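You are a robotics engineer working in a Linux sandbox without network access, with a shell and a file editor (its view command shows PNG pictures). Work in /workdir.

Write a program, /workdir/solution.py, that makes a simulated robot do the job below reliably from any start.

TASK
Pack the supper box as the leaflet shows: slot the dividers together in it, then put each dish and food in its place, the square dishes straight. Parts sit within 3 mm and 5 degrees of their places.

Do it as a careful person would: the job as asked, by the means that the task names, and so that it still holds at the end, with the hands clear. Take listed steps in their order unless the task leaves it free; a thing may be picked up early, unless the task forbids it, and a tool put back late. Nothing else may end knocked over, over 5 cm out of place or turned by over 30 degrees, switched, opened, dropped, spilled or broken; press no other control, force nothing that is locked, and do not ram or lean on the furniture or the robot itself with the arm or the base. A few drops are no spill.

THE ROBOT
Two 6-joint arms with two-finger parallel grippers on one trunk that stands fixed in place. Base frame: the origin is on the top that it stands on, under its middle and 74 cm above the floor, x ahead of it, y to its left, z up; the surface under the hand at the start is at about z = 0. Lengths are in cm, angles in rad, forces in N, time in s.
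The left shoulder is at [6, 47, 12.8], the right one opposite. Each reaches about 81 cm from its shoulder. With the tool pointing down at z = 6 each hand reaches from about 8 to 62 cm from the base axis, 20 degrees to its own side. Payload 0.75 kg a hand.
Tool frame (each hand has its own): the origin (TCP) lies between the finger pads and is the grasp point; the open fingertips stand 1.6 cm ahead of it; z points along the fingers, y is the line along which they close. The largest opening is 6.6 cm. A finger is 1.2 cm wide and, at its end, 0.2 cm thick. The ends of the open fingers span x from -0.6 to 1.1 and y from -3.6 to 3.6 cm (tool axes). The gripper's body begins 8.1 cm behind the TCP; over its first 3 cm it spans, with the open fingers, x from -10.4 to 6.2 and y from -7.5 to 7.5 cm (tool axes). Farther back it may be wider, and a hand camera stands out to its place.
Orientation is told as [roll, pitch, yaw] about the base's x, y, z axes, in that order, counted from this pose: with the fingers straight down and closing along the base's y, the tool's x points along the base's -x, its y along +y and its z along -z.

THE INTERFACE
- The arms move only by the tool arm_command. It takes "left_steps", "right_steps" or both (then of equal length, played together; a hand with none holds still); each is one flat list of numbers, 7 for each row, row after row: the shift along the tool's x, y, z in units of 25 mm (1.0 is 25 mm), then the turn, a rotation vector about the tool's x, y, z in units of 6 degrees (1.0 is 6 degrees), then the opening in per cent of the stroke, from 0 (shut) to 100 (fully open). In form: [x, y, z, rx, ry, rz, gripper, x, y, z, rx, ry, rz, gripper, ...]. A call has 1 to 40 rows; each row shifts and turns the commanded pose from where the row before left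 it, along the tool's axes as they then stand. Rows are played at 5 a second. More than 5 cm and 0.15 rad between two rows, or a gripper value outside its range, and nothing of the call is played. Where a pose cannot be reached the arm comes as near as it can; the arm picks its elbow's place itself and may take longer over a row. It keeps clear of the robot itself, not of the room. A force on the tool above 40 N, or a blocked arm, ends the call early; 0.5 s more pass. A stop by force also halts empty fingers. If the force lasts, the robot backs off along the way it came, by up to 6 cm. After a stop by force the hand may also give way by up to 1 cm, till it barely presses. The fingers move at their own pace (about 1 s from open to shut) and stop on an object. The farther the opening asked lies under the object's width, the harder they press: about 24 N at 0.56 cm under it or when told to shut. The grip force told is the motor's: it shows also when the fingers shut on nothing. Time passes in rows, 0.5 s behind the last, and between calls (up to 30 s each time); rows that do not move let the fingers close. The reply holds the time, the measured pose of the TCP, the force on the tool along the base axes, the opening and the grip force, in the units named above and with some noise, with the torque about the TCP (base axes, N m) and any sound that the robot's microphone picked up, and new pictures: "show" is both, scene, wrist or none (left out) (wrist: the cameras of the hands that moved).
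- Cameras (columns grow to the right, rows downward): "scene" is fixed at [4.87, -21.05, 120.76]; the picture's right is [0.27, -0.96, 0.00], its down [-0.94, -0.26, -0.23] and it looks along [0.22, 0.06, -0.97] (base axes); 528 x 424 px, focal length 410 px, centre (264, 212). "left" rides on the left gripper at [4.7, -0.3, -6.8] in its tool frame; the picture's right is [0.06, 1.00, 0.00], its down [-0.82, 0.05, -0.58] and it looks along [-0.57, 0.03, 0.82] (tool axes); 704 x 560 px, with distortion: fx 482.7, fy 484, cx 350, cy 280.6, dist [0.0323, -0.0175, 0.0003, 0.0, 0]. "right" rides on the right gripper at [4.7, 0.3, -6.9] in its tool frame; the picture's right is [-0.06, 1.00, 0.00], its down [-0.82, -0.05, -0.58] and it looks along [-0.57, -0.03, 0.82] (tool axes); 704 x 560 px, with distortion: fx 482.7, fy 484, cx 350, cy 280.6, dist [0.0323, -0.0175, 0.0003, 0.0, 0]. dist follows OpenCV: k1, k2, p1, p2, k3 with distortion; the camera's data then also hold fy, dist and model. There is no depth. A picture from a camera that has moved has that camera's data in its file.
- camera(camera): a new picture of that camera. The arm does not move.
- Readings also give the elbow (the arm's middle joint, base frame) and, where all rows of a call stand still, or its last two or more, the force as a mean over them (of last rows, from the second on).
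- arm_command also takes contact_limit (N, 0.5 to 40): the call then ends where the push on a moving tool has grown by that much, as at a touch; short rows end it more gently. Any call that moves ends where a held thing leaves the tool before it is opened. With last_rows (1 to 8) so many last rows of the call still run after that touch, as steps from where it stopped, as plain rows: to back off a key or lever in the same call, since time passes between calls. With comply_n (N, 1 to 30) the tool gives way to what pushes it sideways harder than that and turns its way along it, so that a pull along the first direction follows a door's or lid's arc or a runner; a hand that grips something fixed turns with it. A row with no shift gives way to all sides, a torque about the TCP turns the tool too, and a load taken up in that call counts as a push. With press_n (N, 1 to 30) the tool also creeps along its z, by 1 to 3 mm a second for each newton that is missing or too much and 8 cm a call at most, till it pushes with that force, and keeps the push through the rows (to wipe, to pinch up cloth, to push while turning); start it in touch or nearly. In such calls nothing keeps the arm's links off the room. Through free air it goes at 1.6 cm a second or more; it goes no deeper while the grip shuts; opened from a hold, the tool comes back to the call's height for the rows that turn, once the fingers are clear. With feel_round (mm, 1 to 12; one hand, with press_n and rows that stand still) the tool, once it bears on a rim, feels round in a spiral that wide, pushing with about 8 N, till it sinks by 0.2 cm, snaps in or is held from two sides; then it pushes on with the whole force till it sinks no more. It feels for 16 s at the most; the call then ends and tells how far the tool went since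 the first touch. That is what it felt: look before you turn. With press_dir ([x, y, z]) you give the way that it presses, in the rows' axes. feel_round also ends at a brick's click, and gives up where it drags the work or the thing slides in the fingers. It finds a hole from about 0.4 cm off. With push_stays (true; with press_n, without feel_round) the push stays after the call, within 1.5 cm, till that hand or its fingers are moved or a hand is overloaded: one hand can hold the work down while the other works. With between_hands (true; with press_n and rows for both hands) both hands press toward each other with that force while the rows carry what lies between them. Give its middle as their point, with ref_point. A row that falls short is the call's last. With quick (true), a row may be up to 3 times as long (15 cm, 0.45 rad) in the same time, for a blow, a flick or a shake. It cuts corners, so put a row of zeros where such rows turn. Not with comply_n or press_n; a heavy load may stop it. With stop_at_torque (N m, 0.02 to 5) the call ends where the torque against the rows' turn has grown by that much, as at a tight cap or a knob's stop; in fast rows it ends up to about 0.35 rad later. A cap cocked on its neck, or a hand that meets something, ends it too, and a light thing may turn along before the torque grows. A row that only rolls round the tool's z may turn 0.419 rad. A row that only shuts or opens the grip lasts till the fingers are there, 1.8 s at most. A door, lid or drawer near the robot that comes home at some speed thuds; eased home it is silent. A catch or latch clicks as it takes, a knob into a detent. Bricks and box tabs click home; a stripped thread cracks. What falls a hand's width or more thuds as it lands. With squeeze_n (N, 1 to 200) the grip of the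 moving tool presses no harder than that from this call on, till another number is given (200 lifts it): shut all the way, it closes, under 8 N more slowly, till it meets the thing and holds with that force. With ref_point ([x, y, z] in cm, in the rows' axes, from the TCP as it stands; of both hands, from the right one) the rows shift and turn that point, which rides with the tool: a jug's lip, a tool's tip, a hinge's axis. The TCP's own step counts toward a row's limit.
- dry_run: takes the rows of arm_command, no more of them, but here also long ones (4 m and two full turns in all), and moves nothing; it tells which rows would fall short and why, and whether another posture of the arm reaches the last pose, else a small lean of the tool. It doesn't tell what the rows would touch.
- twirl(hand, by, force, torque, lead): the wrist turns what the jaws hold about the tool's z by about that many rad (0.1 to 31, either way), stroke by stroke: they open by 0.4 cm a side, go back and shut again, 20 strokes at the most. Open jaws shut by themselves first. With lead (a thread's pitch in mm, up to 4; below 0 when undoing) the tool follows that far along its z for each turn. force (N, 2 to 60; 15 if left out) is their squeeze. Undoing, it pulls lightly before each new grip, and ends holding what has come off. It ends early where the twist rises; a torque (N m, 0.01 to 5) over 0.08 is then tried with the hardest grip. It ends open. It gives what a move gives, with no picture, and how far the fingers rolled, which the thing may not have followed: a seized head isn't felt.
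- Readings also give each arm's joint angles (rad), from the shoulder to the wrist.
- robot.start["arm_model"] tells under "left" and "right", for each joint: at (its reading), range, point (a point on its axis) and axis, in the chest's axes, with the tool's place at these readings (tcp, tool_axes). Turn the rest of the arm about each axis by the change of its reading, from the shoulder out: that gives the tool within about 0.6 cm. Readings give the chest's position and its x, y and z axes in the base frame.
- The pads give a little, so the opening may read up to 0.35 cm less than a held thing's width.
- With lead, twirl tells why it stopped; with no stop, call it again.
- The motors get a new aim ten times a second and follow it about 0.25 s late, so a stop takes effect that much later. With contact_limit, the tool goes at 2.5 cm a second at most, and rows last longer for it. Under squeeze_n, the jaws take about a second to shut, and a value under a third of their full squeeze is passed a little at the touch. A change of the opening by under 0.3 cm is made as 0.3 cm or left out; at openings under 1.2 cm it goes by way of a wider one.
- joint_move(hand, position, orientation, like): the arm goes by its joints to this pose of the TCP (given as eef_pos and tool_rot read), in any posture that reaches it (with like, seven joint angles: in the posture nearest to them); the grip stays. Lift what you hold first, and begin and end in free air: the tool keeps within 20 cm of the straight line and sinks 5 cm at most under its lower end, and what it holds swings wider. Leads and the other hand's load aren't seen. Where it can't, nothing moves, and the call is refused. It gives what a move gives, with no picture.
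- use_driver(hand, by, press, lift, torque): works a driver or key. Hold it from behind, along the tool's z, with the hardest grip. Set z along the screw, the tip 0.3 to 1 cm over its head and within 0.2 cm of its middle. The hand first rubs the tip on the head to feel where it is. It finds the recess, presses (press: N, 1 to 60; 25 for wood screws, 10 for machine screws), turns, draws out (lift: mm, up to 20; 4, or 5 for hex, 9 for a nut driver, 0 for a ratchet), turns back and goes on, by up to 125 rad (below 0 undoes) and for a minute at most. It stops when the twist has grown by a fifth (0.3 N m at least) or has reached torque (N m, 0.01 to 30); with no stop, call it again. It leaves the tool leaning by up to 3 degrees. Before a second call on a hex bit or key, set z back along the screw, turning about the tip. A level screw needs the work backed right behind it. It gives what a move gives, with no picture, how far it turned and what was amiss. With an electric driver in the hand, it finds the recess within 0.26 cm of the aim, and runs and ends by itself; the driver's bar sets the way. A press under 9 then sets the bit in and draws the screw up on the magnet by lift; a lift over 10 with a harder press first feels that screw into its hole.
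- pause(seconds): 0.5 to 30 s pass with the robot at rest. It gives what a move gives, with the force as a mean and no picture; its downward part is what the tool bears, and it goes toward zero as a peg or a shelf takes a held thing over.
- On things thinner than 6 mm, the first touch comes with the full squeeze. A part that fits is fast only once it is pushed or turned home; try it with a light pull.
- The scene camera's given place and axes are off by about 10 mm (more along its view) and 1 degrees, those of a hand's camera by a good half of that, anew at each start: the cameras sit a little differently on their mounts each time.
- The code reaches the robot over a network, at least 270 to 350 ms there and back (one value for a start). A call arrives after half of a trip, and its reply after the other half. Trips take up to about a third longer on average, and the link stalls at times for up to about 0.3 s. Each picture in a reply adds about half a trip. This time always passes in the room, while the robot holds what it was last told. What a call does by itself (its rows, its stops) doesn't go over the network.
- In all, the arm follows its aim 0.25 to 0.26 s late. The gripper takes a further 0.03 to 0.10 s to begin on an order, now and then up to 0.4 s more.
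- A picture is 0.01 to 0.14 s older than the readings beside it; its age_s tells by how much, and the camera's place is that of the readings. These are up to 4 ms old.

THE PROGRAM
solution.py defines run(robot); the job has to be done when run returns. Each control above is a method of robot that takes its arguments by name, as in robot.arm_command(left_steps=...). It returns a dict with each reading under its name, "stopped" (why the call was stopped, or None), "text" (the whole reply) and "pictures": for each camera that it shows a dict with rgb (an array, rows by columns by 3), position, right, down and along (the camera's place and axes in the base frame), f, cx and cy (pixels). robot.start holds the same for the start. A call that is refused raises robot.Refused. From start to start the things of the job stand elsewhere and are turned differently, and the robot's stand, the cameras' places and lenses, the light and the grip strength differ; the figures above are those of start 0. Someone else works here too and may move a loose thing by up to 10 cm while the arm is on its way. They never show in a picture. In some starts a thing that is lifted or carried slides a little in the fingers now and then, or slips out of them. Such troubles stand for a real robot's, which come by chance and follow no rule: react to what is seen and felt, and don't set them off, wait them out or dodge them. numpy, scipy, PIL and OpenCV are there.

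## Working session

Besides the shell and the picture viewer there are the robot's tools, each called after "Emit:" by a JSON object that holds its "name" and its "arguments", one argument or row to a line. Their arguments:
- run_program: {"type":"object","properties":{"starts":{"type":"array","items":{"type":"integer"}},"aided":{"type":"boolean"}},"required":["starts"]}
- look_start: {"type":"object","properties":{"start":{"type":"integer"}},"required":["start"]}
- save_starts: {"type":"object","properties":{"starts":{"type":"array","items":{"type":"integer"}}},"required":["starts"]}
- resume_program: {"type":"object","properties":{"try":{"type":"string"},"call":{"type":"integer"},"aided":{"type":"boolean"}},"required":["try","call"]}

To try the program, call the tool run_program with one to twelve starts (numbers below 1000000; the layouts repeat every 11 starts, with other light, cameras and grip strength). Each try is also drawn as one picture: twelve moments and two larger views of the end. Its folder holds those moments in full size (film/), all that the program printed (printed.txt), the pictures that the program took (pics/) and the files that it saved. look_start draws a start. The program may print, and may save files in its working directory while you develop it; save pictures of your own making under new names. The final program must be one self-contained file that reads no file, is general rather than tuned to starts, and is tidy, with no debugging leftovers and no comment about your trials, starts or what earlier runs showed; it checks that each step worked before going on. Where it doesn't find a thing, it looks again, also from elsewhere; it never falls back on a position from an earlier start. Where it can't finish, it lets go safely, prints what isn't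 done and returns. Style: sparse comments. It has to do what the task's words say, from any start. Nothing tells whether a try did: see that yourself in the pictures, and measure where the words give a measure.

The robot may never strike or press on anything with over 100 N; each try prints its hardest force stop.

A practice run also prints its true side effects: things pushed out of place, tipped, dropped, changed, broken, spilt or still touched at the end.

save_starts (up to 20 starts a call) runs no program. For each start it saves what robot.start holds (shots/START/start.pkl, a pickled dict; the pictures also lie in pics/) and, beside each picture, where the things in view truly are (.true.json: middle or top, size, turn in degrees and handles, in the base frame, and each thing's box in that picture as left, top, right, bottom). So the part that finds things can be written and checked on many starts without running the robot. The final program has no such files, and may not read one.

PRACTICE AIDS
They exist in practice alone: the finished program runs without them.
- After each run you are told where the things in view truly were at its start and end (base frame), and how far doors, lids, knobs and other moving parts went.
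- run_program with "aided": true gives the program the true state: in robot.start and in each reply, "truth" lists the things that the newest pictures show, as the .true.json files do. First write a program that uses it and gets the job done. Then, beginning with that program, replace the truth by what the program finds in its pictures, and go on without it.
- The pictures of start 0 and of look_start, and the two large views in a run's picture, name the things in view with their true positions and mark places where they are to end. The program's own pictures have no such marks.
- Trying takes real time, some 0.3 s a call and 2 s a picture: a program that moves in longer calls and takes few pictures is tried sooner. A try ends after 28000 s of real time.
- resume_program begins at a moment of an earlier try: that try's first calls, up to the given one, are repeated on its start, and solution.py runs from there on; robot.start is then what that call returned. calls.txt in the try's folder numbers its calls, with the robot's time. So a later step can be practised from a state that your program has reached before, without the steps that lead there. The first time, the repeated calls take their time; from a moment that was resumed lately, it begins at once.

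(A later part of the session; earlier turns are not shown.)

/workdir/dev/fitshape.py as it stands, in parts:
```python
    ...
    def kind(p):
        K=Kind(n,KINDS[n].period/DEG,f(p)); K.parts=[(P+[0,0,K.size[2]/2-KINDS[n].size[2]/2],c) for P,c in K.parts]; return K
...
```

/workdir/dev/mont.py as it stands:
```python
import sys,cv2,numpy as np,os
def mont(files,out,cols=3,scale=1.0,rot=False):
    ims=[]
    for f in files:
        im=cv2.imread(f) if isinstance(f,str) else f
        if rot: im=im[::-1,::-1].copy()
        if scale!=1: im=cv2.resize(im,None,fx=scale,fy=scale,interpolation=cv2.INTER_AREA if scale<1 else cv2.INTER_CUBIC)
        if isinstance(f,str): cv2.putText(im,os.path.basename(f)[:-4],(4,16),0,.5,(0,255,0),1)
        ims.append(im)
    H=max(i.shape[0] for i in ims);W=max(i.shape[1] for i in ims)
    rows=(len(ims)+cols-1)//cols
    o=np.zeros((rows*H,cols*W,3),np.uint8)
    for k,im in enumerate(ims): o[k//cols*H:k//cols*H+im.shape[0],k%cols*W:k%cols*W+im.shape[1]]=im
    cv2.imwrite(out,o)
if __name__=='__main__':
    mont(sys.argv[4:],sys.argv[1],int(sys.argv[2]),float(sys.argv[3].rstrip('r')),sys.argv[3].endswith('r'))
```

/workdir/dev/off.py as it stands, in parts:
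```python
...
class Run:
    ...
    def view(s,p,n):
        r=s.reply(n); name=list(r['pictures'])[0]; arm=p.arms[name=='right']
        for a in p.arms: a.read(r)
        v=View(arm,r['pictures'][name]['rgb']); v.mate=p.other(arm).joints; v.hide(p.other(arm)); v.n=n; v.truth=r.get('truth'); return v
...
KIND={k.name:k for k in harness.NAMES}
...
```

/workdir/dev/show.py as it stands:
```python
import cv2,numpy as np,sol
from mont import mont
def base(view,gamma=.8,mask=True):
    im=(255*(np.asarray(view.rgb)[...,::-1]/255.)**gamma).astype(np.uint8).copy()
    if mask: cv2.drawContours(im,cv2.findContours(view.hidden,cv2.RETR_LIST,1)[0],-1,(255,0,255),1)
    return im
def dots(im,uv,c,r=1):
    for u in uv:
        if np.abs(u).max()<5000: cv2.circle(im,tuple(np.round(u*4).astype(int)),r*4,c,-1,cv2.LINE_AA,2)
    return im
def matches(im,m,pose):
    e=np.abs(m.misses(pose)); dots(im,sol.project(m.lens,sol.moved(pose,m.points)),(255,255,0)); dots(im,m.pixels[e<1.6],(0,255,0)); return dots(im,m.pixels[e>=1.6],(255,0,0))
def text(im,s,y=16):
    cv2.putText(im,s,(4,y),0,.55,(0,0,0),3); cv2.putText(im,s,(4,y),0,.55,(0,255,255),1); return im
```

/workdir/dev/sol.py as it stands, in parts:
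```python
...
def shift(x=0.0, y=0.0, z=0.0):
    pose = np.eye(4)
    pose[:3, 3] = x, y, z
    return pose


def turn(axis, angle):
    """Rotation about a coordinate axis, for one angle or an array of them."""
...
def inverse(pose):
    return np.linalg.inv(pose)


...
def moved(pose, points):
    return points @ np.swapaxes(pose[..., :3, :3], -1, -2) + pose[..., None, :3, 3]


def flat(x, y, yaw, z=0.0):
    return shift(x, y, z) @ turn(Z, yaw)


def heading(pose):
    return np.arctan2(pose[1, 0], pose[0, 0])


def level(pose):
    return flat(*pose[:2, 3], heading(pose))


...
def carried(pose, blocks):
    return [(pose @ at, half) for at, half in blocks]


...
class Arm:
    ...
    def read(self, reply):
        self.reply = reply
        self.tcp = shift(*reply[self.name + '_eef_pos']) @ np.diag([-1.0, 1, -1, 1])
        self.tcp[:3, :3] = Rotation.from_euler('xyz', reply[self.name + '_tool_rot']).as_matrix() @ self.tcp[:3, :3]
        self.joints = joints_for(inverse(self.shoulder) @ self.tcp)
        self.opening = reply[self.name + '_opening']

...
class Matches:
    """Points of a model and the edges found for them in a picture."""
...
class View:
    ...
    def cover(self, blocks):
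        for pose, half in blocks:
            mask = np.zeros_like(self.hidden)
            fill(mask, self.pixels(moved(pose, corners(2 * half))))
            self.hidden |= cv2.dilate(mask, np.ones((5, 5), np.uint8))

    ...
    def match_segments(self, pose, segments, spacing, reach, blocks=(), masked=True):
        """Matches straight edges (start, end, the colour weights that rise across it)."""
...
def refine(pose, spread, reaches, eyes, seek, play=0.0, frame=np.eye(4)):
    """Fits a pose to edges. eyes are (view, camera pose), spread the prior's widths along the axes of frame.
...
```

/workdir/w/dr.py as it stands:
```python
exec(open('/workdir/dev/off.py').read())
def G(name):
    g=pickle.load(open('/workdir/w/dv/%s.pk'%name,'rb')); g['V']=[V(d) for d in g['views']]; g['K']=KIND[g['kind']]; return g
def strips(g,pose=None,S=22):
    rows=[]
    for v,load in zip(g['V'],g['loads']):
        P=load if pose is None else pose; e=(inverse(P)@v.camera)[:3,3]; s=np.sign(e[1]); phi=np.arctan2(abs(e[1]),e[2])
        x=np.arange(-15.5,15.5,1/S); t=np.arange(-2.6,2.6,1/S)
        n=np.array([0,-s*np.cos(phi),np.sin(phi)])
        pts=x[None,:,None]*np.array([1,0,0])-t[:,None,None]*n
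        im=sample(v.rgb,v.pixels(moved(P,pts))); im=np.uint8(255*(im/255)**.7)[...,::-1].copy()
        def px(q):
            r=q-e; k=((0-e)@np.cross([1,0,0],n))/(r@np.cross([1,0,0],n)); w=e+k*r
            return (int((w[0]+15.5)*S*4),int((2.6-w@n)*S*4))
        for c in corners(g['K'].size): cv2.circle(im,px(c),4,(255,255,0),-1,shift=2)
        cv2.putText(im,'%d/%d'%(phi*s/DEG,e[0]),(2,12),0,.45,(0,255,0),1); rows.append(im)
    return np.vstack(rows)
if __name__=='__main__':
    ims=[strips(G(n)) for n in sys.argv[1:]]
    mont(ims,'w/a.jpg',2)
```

View /workdir/w/a.jpg

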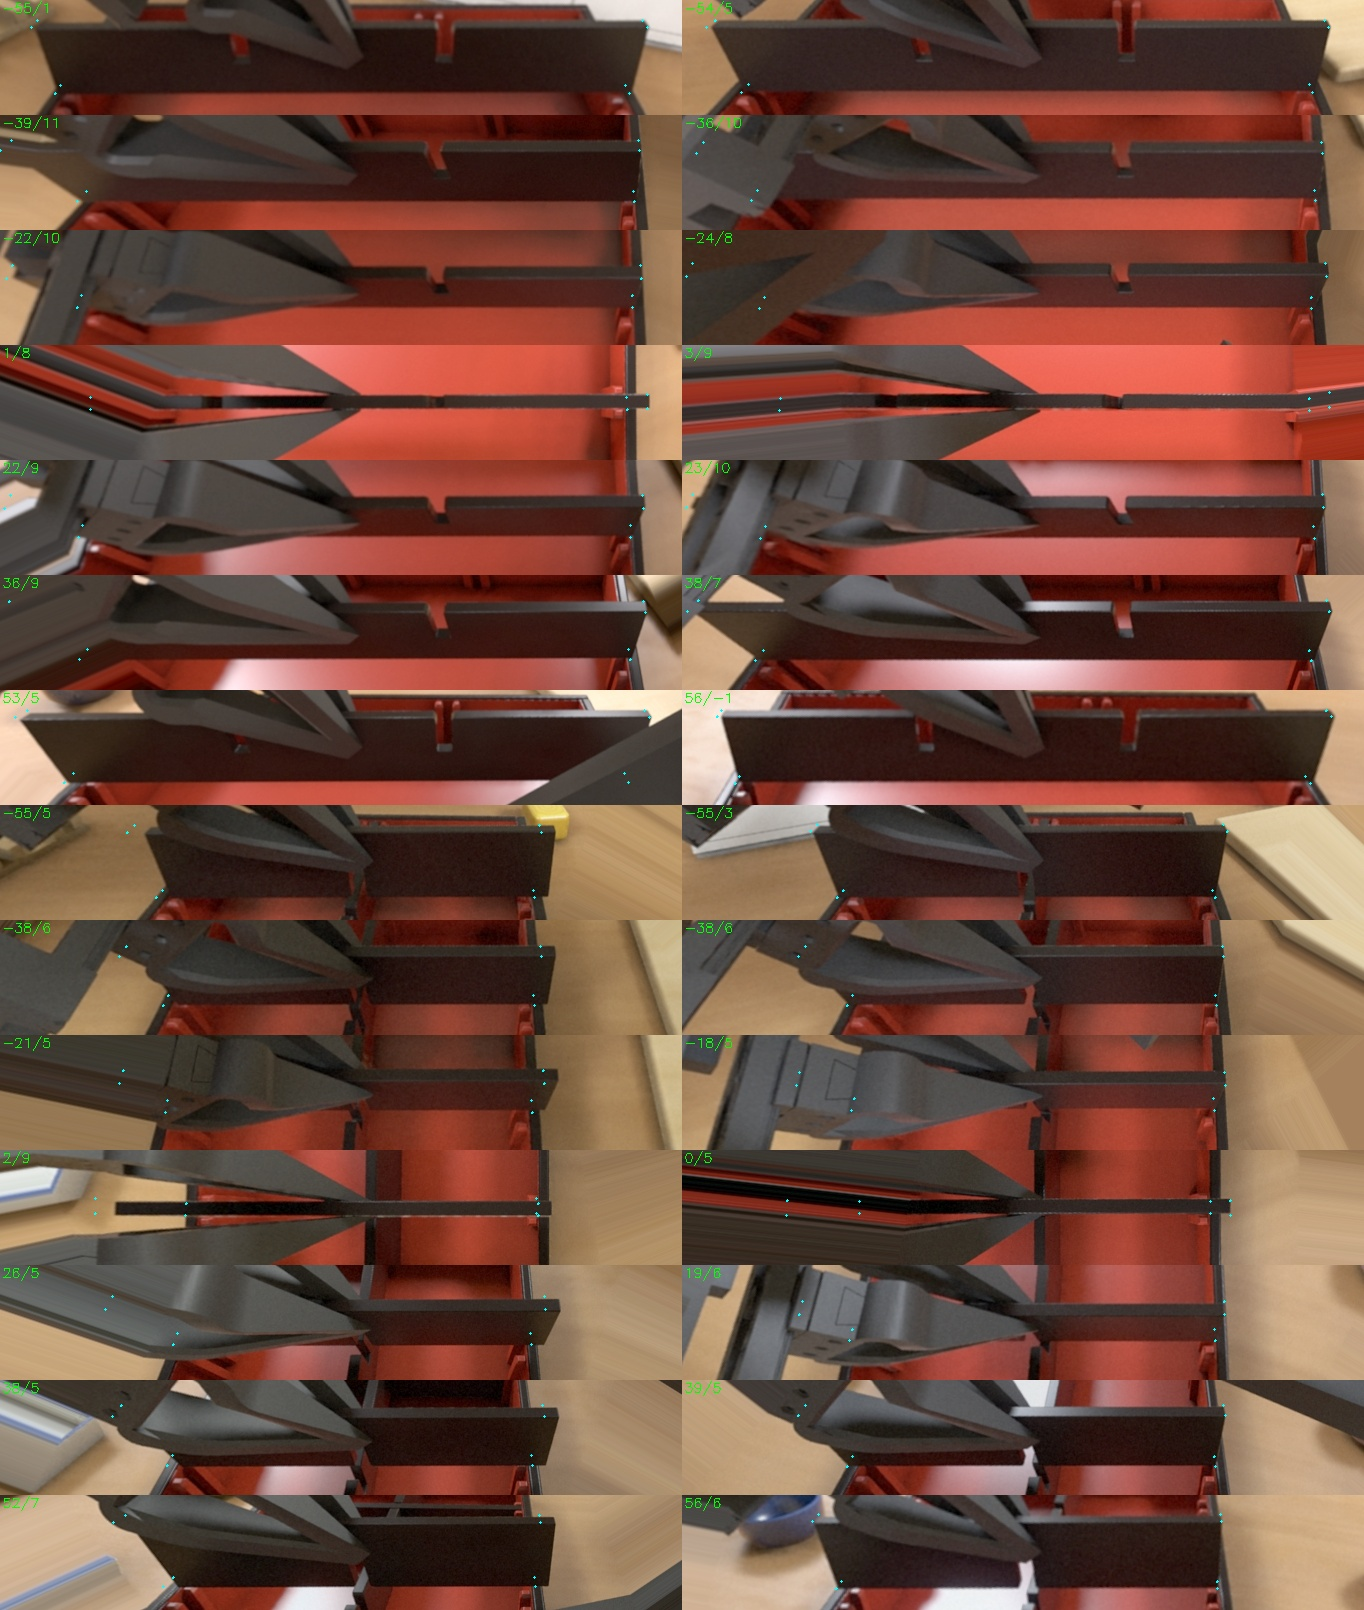

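```bash
cd /workdir; cat > w/df.py <<'F'
exec(open('/workdir/w/dr.py').read().split("if __name__")[0])
RED_RISE=np.array([0.7,0,0])
def match_strip(kind,view,pose,reach,blocks=(),only=None):
    eye=inverse(pose)[:3,3]; x,y,z=kind.size/2-SHRINK; side=np.sign(eye[1]); slant=np.arctan2(abs(eye[1]),eye[2])
    E=[('top',(-x+.3,-y,z),(x-.3,-y,z),-LESS_RED)]
    if slant<4*DEG: E+=[('topn',(x-.3,y,z),(-x+.3,y,z),-LESS_RED)]
    if slant>15*DEG: E+=[('bot',(x-.8,y,-z),(-x+.8,y,-z),RED_RISE)]
    for e in (1,-1):
        if e*eye[0]<x+.5:
            if slant>15*DEG: E+=[('end%d'%e,*[(e*x,y,z),(e*x,y,-z)][::e],RED_RISE)]*3
    S=[(*(np.array([a,b])*[1,side,1])[::int(side)*FLIP],w) for n,a,b,w in E if only is None or n in only]
    if not S: return Matches(view.lens,np.zeros((0,3)),np.zeros((0,2)),np.zeros((0,2)),0)
    return view.match_segments(pose,S,.3,reach,blocks)
FLIP=-1; SHRINK=np.zeros(3)
def prep(g):
    for v in g['V']:
        box=g['box']
        for at, half in carried(box, BOX_WALLS):
            outside = (v.camera - at)[:2, 3] @ (at - box)[:2, 3] > 0
            v.cover([(at, half) if outside else (shift(z=half[2] - 0.05) @ at, half * [1, 1, 0.02])])
        for n,pose in g['done']: v.cover(carried(pose,KIND[n].blocks))
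def fit(g,views,start,reaches=(25,12,6,3,3),play=.02):
    K=g['K']; B={v:carried(inverse(v.camera),g['blocks']) for v in views}
    return refine(start,[.6,.4,.4,.01,.06,.03],reaches,[(v,v.camera) for v in views],lambda v,at,r:match_strip(K,v,at,r,carried(inverse(at),B[v])),play,level(start))
def ends(g,pose):
    P=g['place']; P=P@turn(Z,np.pi*(P[:3,0]@pose[:3,0]<0)); L=g['K'].size[0]/2
    e=moved(inverse(P)@pose,np.array([[-L,0,-1.8],[L,0,-1.8]])); return np.r_[e[:,0].mean(),e[:,1],e[:,2]-1.8]
def truth(g):
    B=g['truth'].get('lacquer supper box'); t=g['truth'].get(g['kind'])
    if not B or not t: return np.full(3,np.nan)
    tb=flat(*B['centre'][:2],B['yaw']*DEG); tb=tb@turn(Z,np.pi*(tb[:2,0]@g['box'][:2,0]<0))
    tb=flat(*tb[:2,3],heading(tb)*1); P=g['place']; P=P@turn(Z,np.pi*(P[:3,0]@g['loads'][0][:3,0]<0))
    return moved(inverse(P)@g['box']@inverse(tb),np.array([t['centre']]))[0]-[0,0,3.6]
def phi(g,v): e=(inverse(g['loads'][0])@v.camera)[:3,3]; return np.arctan2(e[1],e[2])/DEG
NAMES=sorted(os.path.basename(f)[:-3] for f in glob.glob('/workdir/w/dv/*.pk'))
if __name__=='__main__':
  for n in NAMES:
    g=G(n); prep(g); pose,share,M=fit(g,g['V'],g['loads'][0])
    print(n,'%.2f'%share,ends(g,pose),'roll %.1f'%(np.arcsin(pose[2,1])/DEG),'old',ends(g,g['loads'][0]),'true',truth(g))
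F
python3 w/df.py | tr -s ' '
```

```text
55_0_after 0.94 [ 0.09 -0.02 0.05 -0.31 -0.4 ] roll 0.7 old [ 0.1 -0.02 0.01 -0.26 -0.38] true [ 0. 0. -0.4]
55_0_hover 0.95 [0.08 0.01 0.03 0.76 0.97] roll -0.3 old [-0. -0.02 0.06 0.8 0.88] true [-0. 0. 0.9]
55_1_after 0.91 [ 0.03 0.05 -0.07 -0.34 -0.33] roll -5.2 old [ 0.15 -0. 0.01 -0.42 -0.26] true [ 0. 0.25 -0.3 ]
55_1_hover 0.94 [-0.22 0.13 0.28 0.85 0.84] roll -0.5 old [ 0.01 -0.02 0.01 0.66 0.6 ] true [-0.22 0.24 0.8 ]
55_2_after 0.92 [-0.05 0.1 0.02 -0.51 -0.3 ] roll 0.2 old [ 0.04 0.17 0.04 -0.51 -0.25] true [-0.12 -0.02 -0.4 ]
55_2_hover 0.95 [-0.03 0.12 0.14 0.78 0.68] roll 0.7 old [-0.01 0.05 0.01 0.79 0.82] true [-0.08 0.07 0.7 ]
56_0_after 0.87 [-0.01 -0. -0.01 -0.3 -0.27] roll -1.3 old [-0.1 -0.02 0.02 -0.14 -0.11] true [ 0. 0. -0.3]
56_0_hover 0.94 [0.03 0.09 0.14 0.99 0.89] roll 0.2 old [-0.09 -0.05 0.06 1.11 0.82] true [0. 0.1 1. ]
57_0_after 0.94 [ 0. 0.04 -0.1 -0.39 -0.14] roll 0.6 old [-0.01 0.03 -0.01 -0.38 -0.24] true [ 0.01 -0.1 -0.3 ]
57_0_hover 0.96 [-0.11 -0.08 -0.09 0.85 0.89] roll 0.1 old [-0.07 -0.08 0. 0.82 0.77] true [-0.09 -0.2 0.9 ]
57_1_after 0.80 [-0.05 0.02 0.05 -0.15 -0.37] roll 1.8 old [-0.11 -0.14 -0.13 -0.24 -0.45] true [-0.06 -0.01 -0.3 ]
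57_1_hover 0.91 [ 0.24 -0.1 -0.03 1.12 1.35] roll -1.0 old [-0. 0.05 0.05 0.97 1.17] true [0.14 0. 1.2 ]
57_2_after 0.93 [-0.04 -0.05 -0. -0.22 -0.23] roll -1.2 old [-0.15 -0.21 0.14 -0.29 0.05] true [-0.02 0.01 -0.3 ]
57_2_hover 0.93 [ 0.74 -0.01 0. 0.88 1.26] roll 0.7 old [ 0.04 -0.03 0.01 0.88 1.16] true [ 0.68 -0.04 1.1 ]
58_0_after 0.90 [-0.04 -0.01 0.17 -0.74 -0.15] roll 0.9 old [-0.08 0.03 0.18 -0.69 0.1 ] true [-0.13 0.06 -0.5 ]
58_0_hover 0.83 [ 0.04 -0.08 -0.04 0.8 0.78] roll -0.6 old [-0.04 0.03 -0.03 0.74 0.57] true [0.19 0.07 1.4 ]
59_0_after 0.91 [-0.05 -0.06 -0.01 -0.19 -0.34] roll 0.7 old [-0.03 -0.09 -0.06 -0.21 -0.25] true [-0.06 -0.13 -0.3 ]
59_0_hover 0.90 [0.24 0.15 0.07 0.83 1.01] roll -1.1 old [0.1 0.01 0.07 1.03 0.86] true [0.15 0.16 1. ]
59_1_after 0.93 [ 0.06 -0.04 -0.09 -0.56 -0.29] roll -1.0 old [ 0.02 0.13 0.02 -0.62 -0.27] true [ 0.07 -0.11 -0.4 ]
59_1_hover 0.96 [0.02 0.05 0.06 0.82 0.83] roll 0.1 old [-0. 0.01 0. 0.79 0.79] true [-0. 0.08 0.9 ]
59_2_after 0.86 [-0.06 -0.01 0.05 -0.13 -0.45] roll 1.7 old [-0.08 -0.01 0.03 -0.08 -0.28] true [-0.03 0.01 -0.3 ]
59_2_hover 0.82 [ 0.06 -0.07 -0.05 0.65 0.63] roll -0.2 old [ 0. 0.04 -0.05 0.52 0.65] true [ 0.1 -0.05 0.6 ]
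60_0_after 0.95 [ 0.06 -0.07 0. -0.05 -0.38] roll -1.0 old [ 0.05 0. 0.01 -0. -0.31] true [-0. 0. -0.2]
60_0_hover 0.94 [0.1 0.03 0.05 0.95 0.56] roll -0.8 old [0.06 0.05 0.02 0.98 0.51] true [0.11 0.09 0.8 ]
62_0_after 0.91 [-0.01 0. -0.03 -0.72 -0.48] roll -1.6 old [-0.03 0.11 0.09 -0.71 -0.5 ] true [ 0. 0. -0.6]
62_0_hover 0.94 [ 0.15 -0.01 -0.03 0.33 0.58] roll -0.5 old [ 0.01 -0.01 -0.03 0.19 0.44] true [0.1 0.03 0.6 ]
62_1_after 0.89 [ 0.02 -0.23 0.03 0.13 -0.5 ] roll 0.8 old [-0.1 -0.37 -0.03 0.31 -0.56] true [ 0.11 -0.15 -0.2 ]
62_1_hover 0.91 [ 0.18 -0.12 0.05 0.74 0.8 ] roll -1.0 old [0.03 0.03 0.01 0.51 0.74] true [ 0.28 -0. 0.8 ]
63_0_after 0.92 [-0.12 -0.15 -0.03 -0.27 -0.61] roll -2.5 old [-0.14 -0.33 0.04 -0.47 -0.6 ] true [-0.01 0.1 -0.5 ]
63_0_hover 0.95 [-0.06 0.12 0.1 0.99 0.76] roll -0.0 old [-0.04 0.02 0.02 0.86 0.67] true [0.07 0.21 0.9 ]
64_0_after 0.91 [-0.01 0.03 0.05 -0.34 -0.33] roll 1.0 old [-0.02 0.15 -0.02 -0.47 -0.33] true [ 0. 0. -0.3]
64_0_hover 0.95 [-0. -0.05 -0.01 0.84 0.93] roll -0.4 old [-0.01 0.01 0.03 0.75 0.86] true [-0.01 -0.1 1. ]
64_1_after 0.85 [ 0.04 -0.01 0.07 -0.23 -0.45] roll 1.1 old [ 0.02 -0.02 0.05 -0.21 -0.44] true [ 0.06 -0.01 -0.4 ]
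64_1_hover 0.93 [ 0.05 -0.14 0.05 0.94 0.78] roll -0.1 old [ 0.07 -0.05 0.03 0.94 0.84] true [ 0.05 -0.11 0.8 ]
64_2_after 0.88 [ 0. -0.05 -0.03 -0.39 -0.2 ] roll -1.1 old [ 0.03 -0.01 -0.03 -0.41 -0.13] true [-0.06 -0.09 -0.3 ]
64_2_hover 0.93 [ 0.11 -0.03 -0.05 0.78 1.02] roll 0.2 old [ 0.04 -0.03 -0.03 0.67 0.85] true [0.04 0. 0.9 ]
65_0_after 0.91 [ 0.03 0.06 -0.03 -0.27 -0.5 ] roll 0.2 old [-0.04 0.01 -0.04 -0.64 -0.56] true [ 0.08 0.05 -0.4 ]
65_0_hover 0.94 [ 0.37 -0.09 0.04 0.82 1.19] roll -1.2 old [ 0.12 -0.03 0.09 0.77 1.17] true [0.39 0.13 1. ]
```

```bash
cd /workdir; wc -l src/*.py; cat solution.py; cat dev/harness.py
```

```text
  143 src/10_geometry.py
  255 src/20_arm.py
  207 src/30_view.py
   98 src/40_box.py
  257 src/50_things.py
  185 src/60_motion.py
  269 src/70_job.py
  368 src/80_packer.py
   39 src/90_run.py
 1821 total
import sys; sys.path.insert(0,'/workdir/dev'); import harness, sol, pickle
from sol import *
def drops(self, arm, place):
    thing=arm.held; note=sol.note; helper=self.other(arm); kind=thing.kind
    hover = place @ shift(z=SLOT_DEPTH + 0.65)
    points=np.vstack([thing.ends,[0,0,1.8]]); slack=np.array([[.04,.04,.25]]*2+[[9,.12,9]])
    self.travel(arm, arm.solve(self.above(arm, shift(z=1) @ self.box @ hover @ inverse(arm.hold))))
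    def ends(tag): note('ends', tag, moved(inverse(self.box@place) @ arm.load(), thing.ends) - [0, 0, SLOT_DEPTH / 2], self.box)
    def many(tag,n):
        pts=np.vstack([moved(arm.load(), kind.hull), moved(self.box, BOX_RIM)])
        J,C,S=self.viewpoints(helper,pts,(17,36),(25,90),self.furniture,12000)
        ok=S.mean(1)>.5; J,C,S=J[ok],C[ok],S[ok]; ok=self.room(helper,J)>.5; J,C,S=J[ok],C[ok],S[ok]
        E=moved(inverse(arm.load()),C[:,:3,3]); phi=np.degrees(np.arctan2(E[:,1],E[:,2])); half=kind.size[0]/2
        note('cands',len(J),np.histogram(phi,np.arange(-70,71,20))[0],np.histogram(phi[np.abs(E[:,0])<half],np.arange(-70,71,20))[0])
        for want in (-55,-38,-22,0,22,38,55)[:n]:
            cost=np.abs(phi-want)/5+np.maximum(np.abs(E[:,0])-half+3,0)*.5+8*(1-S.mean(1))+self.random.uniform(0,1.5,len(J))+.08*length(E)
            v=self.visit(helper,J,cost)
            if v:
                arm.read(helper.reply); note('data',tag,kind,arm.load(),moved(inverse(arm.load()),v.camera[None,:3,3])[0])
                pickle.dump(dict(state=harness.state(self),tag=tag,place=place,load=arm.load(),arm=arm.name),open('ck/d%d.pk'%note.r.n,'wb'))
    arm.relax(); self.spot_check(arm)
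    arm.settle(self.box @ hover, arm.hold, thing.ends, [0.15, 0.2, 0.2])
    arm.relax()
    arm.trim(self.box @ hover, arm.hold, points, slack*2)
    self.spot_check(arm)
    arm.trim(self.box @ hover, arm.hold, points, slack*2)
    many('hover',7)
    d=note.truth(kind,arm.load()); note('cheat',note.d)
    if note.d is not None and abs(note.d[0])>.08: arm.hold=arm.hold@shift(note.d[0]*.8)
    arm.trim(self.box @ hover, arm.hold, points, slack)
    ends('before')
    arm.set_jaws(1.3)
    arm.hold=inverse(arm.tool())@shift(z=-1.0)@arm.load()
    self.spot_check(arm); ends('after')
    many('after',7)
    if not self.slotted(thing,arm.load()).all(): raise harness.Abort()
    arm.set_jaws(0)
    arm.press(arm.tool()[2, 3] - (arm.load() - thing.place)[2, 3] + (1.5 if kind is SHORT_DIVIDER else -.3), 22)
    arm.relax(); self.release(arm, 1); self.rise(arm)
Packer.insert=drops
def body(p):
    p.take_stock()
    for t in p.things[:3]: p.pack(t)
def run(robot):
    harness.stocked('039'); harness.go(robot,body=body,troubles=2,calls=450)
"""dev wrapper: logging, overlays, checkpoints"""
import sys,os,pickle,time,traceback,glob
sys.path.insert(0,'/workdir/dev')
import sol; from sol import *
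from rec import Rec,Replay,load,unpack,End
import show
from mont import mont
np.set_printoptions(precision=2,suppress=True,linewidth=250)
NAMES={BOWL:"little blue bowl",WHITE_DISH:"square white dish",GREEN_DISH:"square green dish",RADISH:"simmered radish round",SALMON:"grilled salmon piece",OMELETTE:"rolled omelette slice",RICE:"moulded rice cake",POT:"lidded soy pot",SWEET:"pink bean sweet",LONG_DIVIDER:'long divider',SHORT_DIVIDER:'short divider'}
ARM=('errors','aim','sag','band','way','jaws','hold','width','gain')
def state(p):
    return dict(arms=[{**{k:getattr(a,k) for k in ARM},'held':a.held and p.things.index(a.held)} for a in p.arms],things=[{k:v for k,v in vars(t).items() if k in('pose','sure','tries','done')} for t in p.things],
                rest={k:v for k,v in vars(p).items() if k not in('arms','things')})
def restore(p,S):
    for a,d in zip(p.arms,S['arms']):
        for k in ARM: setattr(a,k,d.get(k,np.zeros(6)))
        a.set_errors(d['errors']); a.held=None if d['held'] is None else p.things[d['held']]
    for t,d in zip(p.things,S['things']): vars(t).update(d if isinstance(d,dict) else dict(pose=d[0],sure=d[1]))
    vars(p).update(S['rest'])
def overlay(v,kind,pose):
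    im=show.base(v); p=inverse(v.camera)@pose
    try:
        P,_,_=kind.outline(p,90); show.dots(im,project(v.lens,moved(p,P)),(255,255,0))
    except Exception: pass
    return im
class Log:
    def __init__(s,robot,base=0,pics=True):
        s.r=robot; s.f=open('log.txt','w'); s.base=base; s.p=None; s.t0=time.time(); s.k=0; s.pics=pics; os.makedirs('ov',exist_ok=True); os.makedirs('ck',exist_ok=True)
    def fmt(s,a):
        if isinstance(a,(View,Packer)): return ''
        if isinstance(a,Thing): return a.kind.name
        if isinstance(a,Kind): return a.name
        if isinstance(a,(float,np.floating)): return '%.2f'%a
        if isinstance(a,(list,tuple)): return ' '.join(s.fmt(b) for b in a)
        if isinstance(a,np.ndarray) and a.shape==(4,4): return '<%.2f %.2f %.2f y%.1f t%.1f>'%(*a[:3,3],heading(a)/DEG,lean(a)/DEG)
        if isinstance(a,np.ndarray): return ' '.join(str(a).split())
        return str(a)
    def truth(s,kind,pose):
        s.d=None; T=[t for t in s.r.last.get('truth') or [] if t['name']==NAMES.get(kind)]; B=s.r.truth.get('lacquer supper box')
        if not T or not B or s.p.box is None: return ''
        tb=flat(*B['centre'][:2],B['yaw']*DEG); tb=tb@turn(Z,np.pi*(tb[:2,0]@s.p.box[:2,0]<0)); M=s.p.box@inverse(tb)
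        t=min(T,key=lambda t:length(moved(M,np.array([t['centre']]))[0]-pose[:3,3])); tp=M@flat(*t['centre'][:2],t['yaw']*DEG,t['centre'][2]); per=kind.period/DEG
        s.d=level(pose)[:3,:3].T@(tp-pose)[:3,3]
        return ' TRUE d%s y%.1f t%d'%(s.fmt(level(pose)[:3,:3].T@(tp-pose)[:3,3]),((heading(tp)-heading(pose))/DEG+per/2)%per-per/2 if per else 0,t['tilt'])
    def __call__(s,tag,*a):
        n=s.base+s.r.n; line=s.fmt(a)
        kind=next((x for x in a if isinstance(x,Kind)),None); pose=next((x for x in a if isinstance(x,np.ndarray) and x.shape==(4,4)),None)
        views=[v for x in a for v in (x if isinstance(x,list) else [x]) if isinstance(v,View)]
        if kind and pose is not None:
            line+=s.truth(kind,pose)
            if views and s.pics: mont([show.text(overlay(v,kind,pose),'%d %s'%(n,tag)) for v in views],'ov/%03d_%s.jpg'%(n,tag),len(views))
        if tag=='step': pickle.dump(state(a[0]),open('ck/%d.pkl'%n,'wb'))
        s.f.write('%d t%.0f r%.0f %s %s\n'%(n,s.r.last['time_s'],time.time()-s.t0,tag,' '.join(line.split()))); s.f.flush()
        if s.r.n>s.calls and tag=='step': raise Abort()
class Abort(BaseException): pass
def go(robot,resume=None,body=None,record=True,troubles=6,cheat=False,calls=1600):
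    robot=Rec(robot) if record else robot; log=Log(robot,resume[1] if resume else 0); sol.note=log; log.calls=calls
    left=[troubles]
    def pr(*a):
        log('PRINT',*a); print(*a); left[0]-=1
        if left[0]<0: raise Abort()
    sol.print=pr
    init=Packer.__init__
    def hooked(p,r):
        log.p=p
        if resume:
            now=r.start; r.start=pickle.load(open('/workdir/runs/%s/start.pkl'%resume[0],'rb')); init(p,r)
            restore(p,pickle.load(open('/workdir/runs/%s/ck/%d.pkl'%resume,'rb')))
            for a in p.arms: a.read(now)
        else: init(p,r)
        pickle.dump(r.start,open('start.pkl','wb'))
    Packer.__init__=hooked
    if cheat:
        watch=Packer.watch
        def cheated(p,arm,*a):
            out=watch(p,arm,*a); pose=arm.tool()@arm.hold; log.truth(arm.held.kind,pose)
            if log.d is not None and abs(log.d[0])>.25: log('CHEAT',log.d); arm.hold=arm.hold@shift(log.d[0])
            return out
        Packer.watch=cheated
    if resume: Packer.take_stock=lambda p:None
    try: body(Packer(robot)) if body else sol.run(robot)
    except Abort: log('ABORT')
    except Exception: log('CRASH',traceback.format_exc()); print(traceback.format_exc()[-600:])
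    finally: Packer.__init__=init
def auto(robot,cands):
    for name,n in cands:
        r=load('/workdir/runs/%s/rec.pkl'%name); base=int(open('/workdir/runs/%s/log.txt'%name).readline().split()[0]) if 'calibrated' not in open('/workdir/runs/%s/log.txt'%name).read() else 0
        if n-base<len(r) and all(np.abs(np.subtract(r[n-base][2][h+'_eef_pos'],robot.start[h+'_eef_pos'])).max()<.5 for h in('left','right')): return name,n
    raise SystemExit('no match')
def stocked(batch):
    """replaces take_stock by what an earlier batch found on the same start"""
    def take_stock(p):
        mine=p.arms[0].robot.start['pictures']['scene']['rgb'].astype(float)
        d=min(glob.glob('/workdir/runs/%s_*'%batch),key=lambda d:np.abs(pickle.load(open(d+'/start.pkl','rb'))['pictures']['scene']['rgb']-mine).mean())
        S=pickle.load(open(d+'/ck/%d.pkl'%min(int(os.path.basename(f)[:-4]) for f in glob.glob(d+'/ck/*.pkl')),'rb'))
        for a,s in zip(p.arms,S['arms']): a.set_errors(s['errors']); a.gain=s['gain']
        for t,s in zip(p.things,S['things']): vars(t).update(s)
        vars(p).update(S['rest']); sol.note('calibrated',p.box)
    Packer.take_stock=take_stock
```

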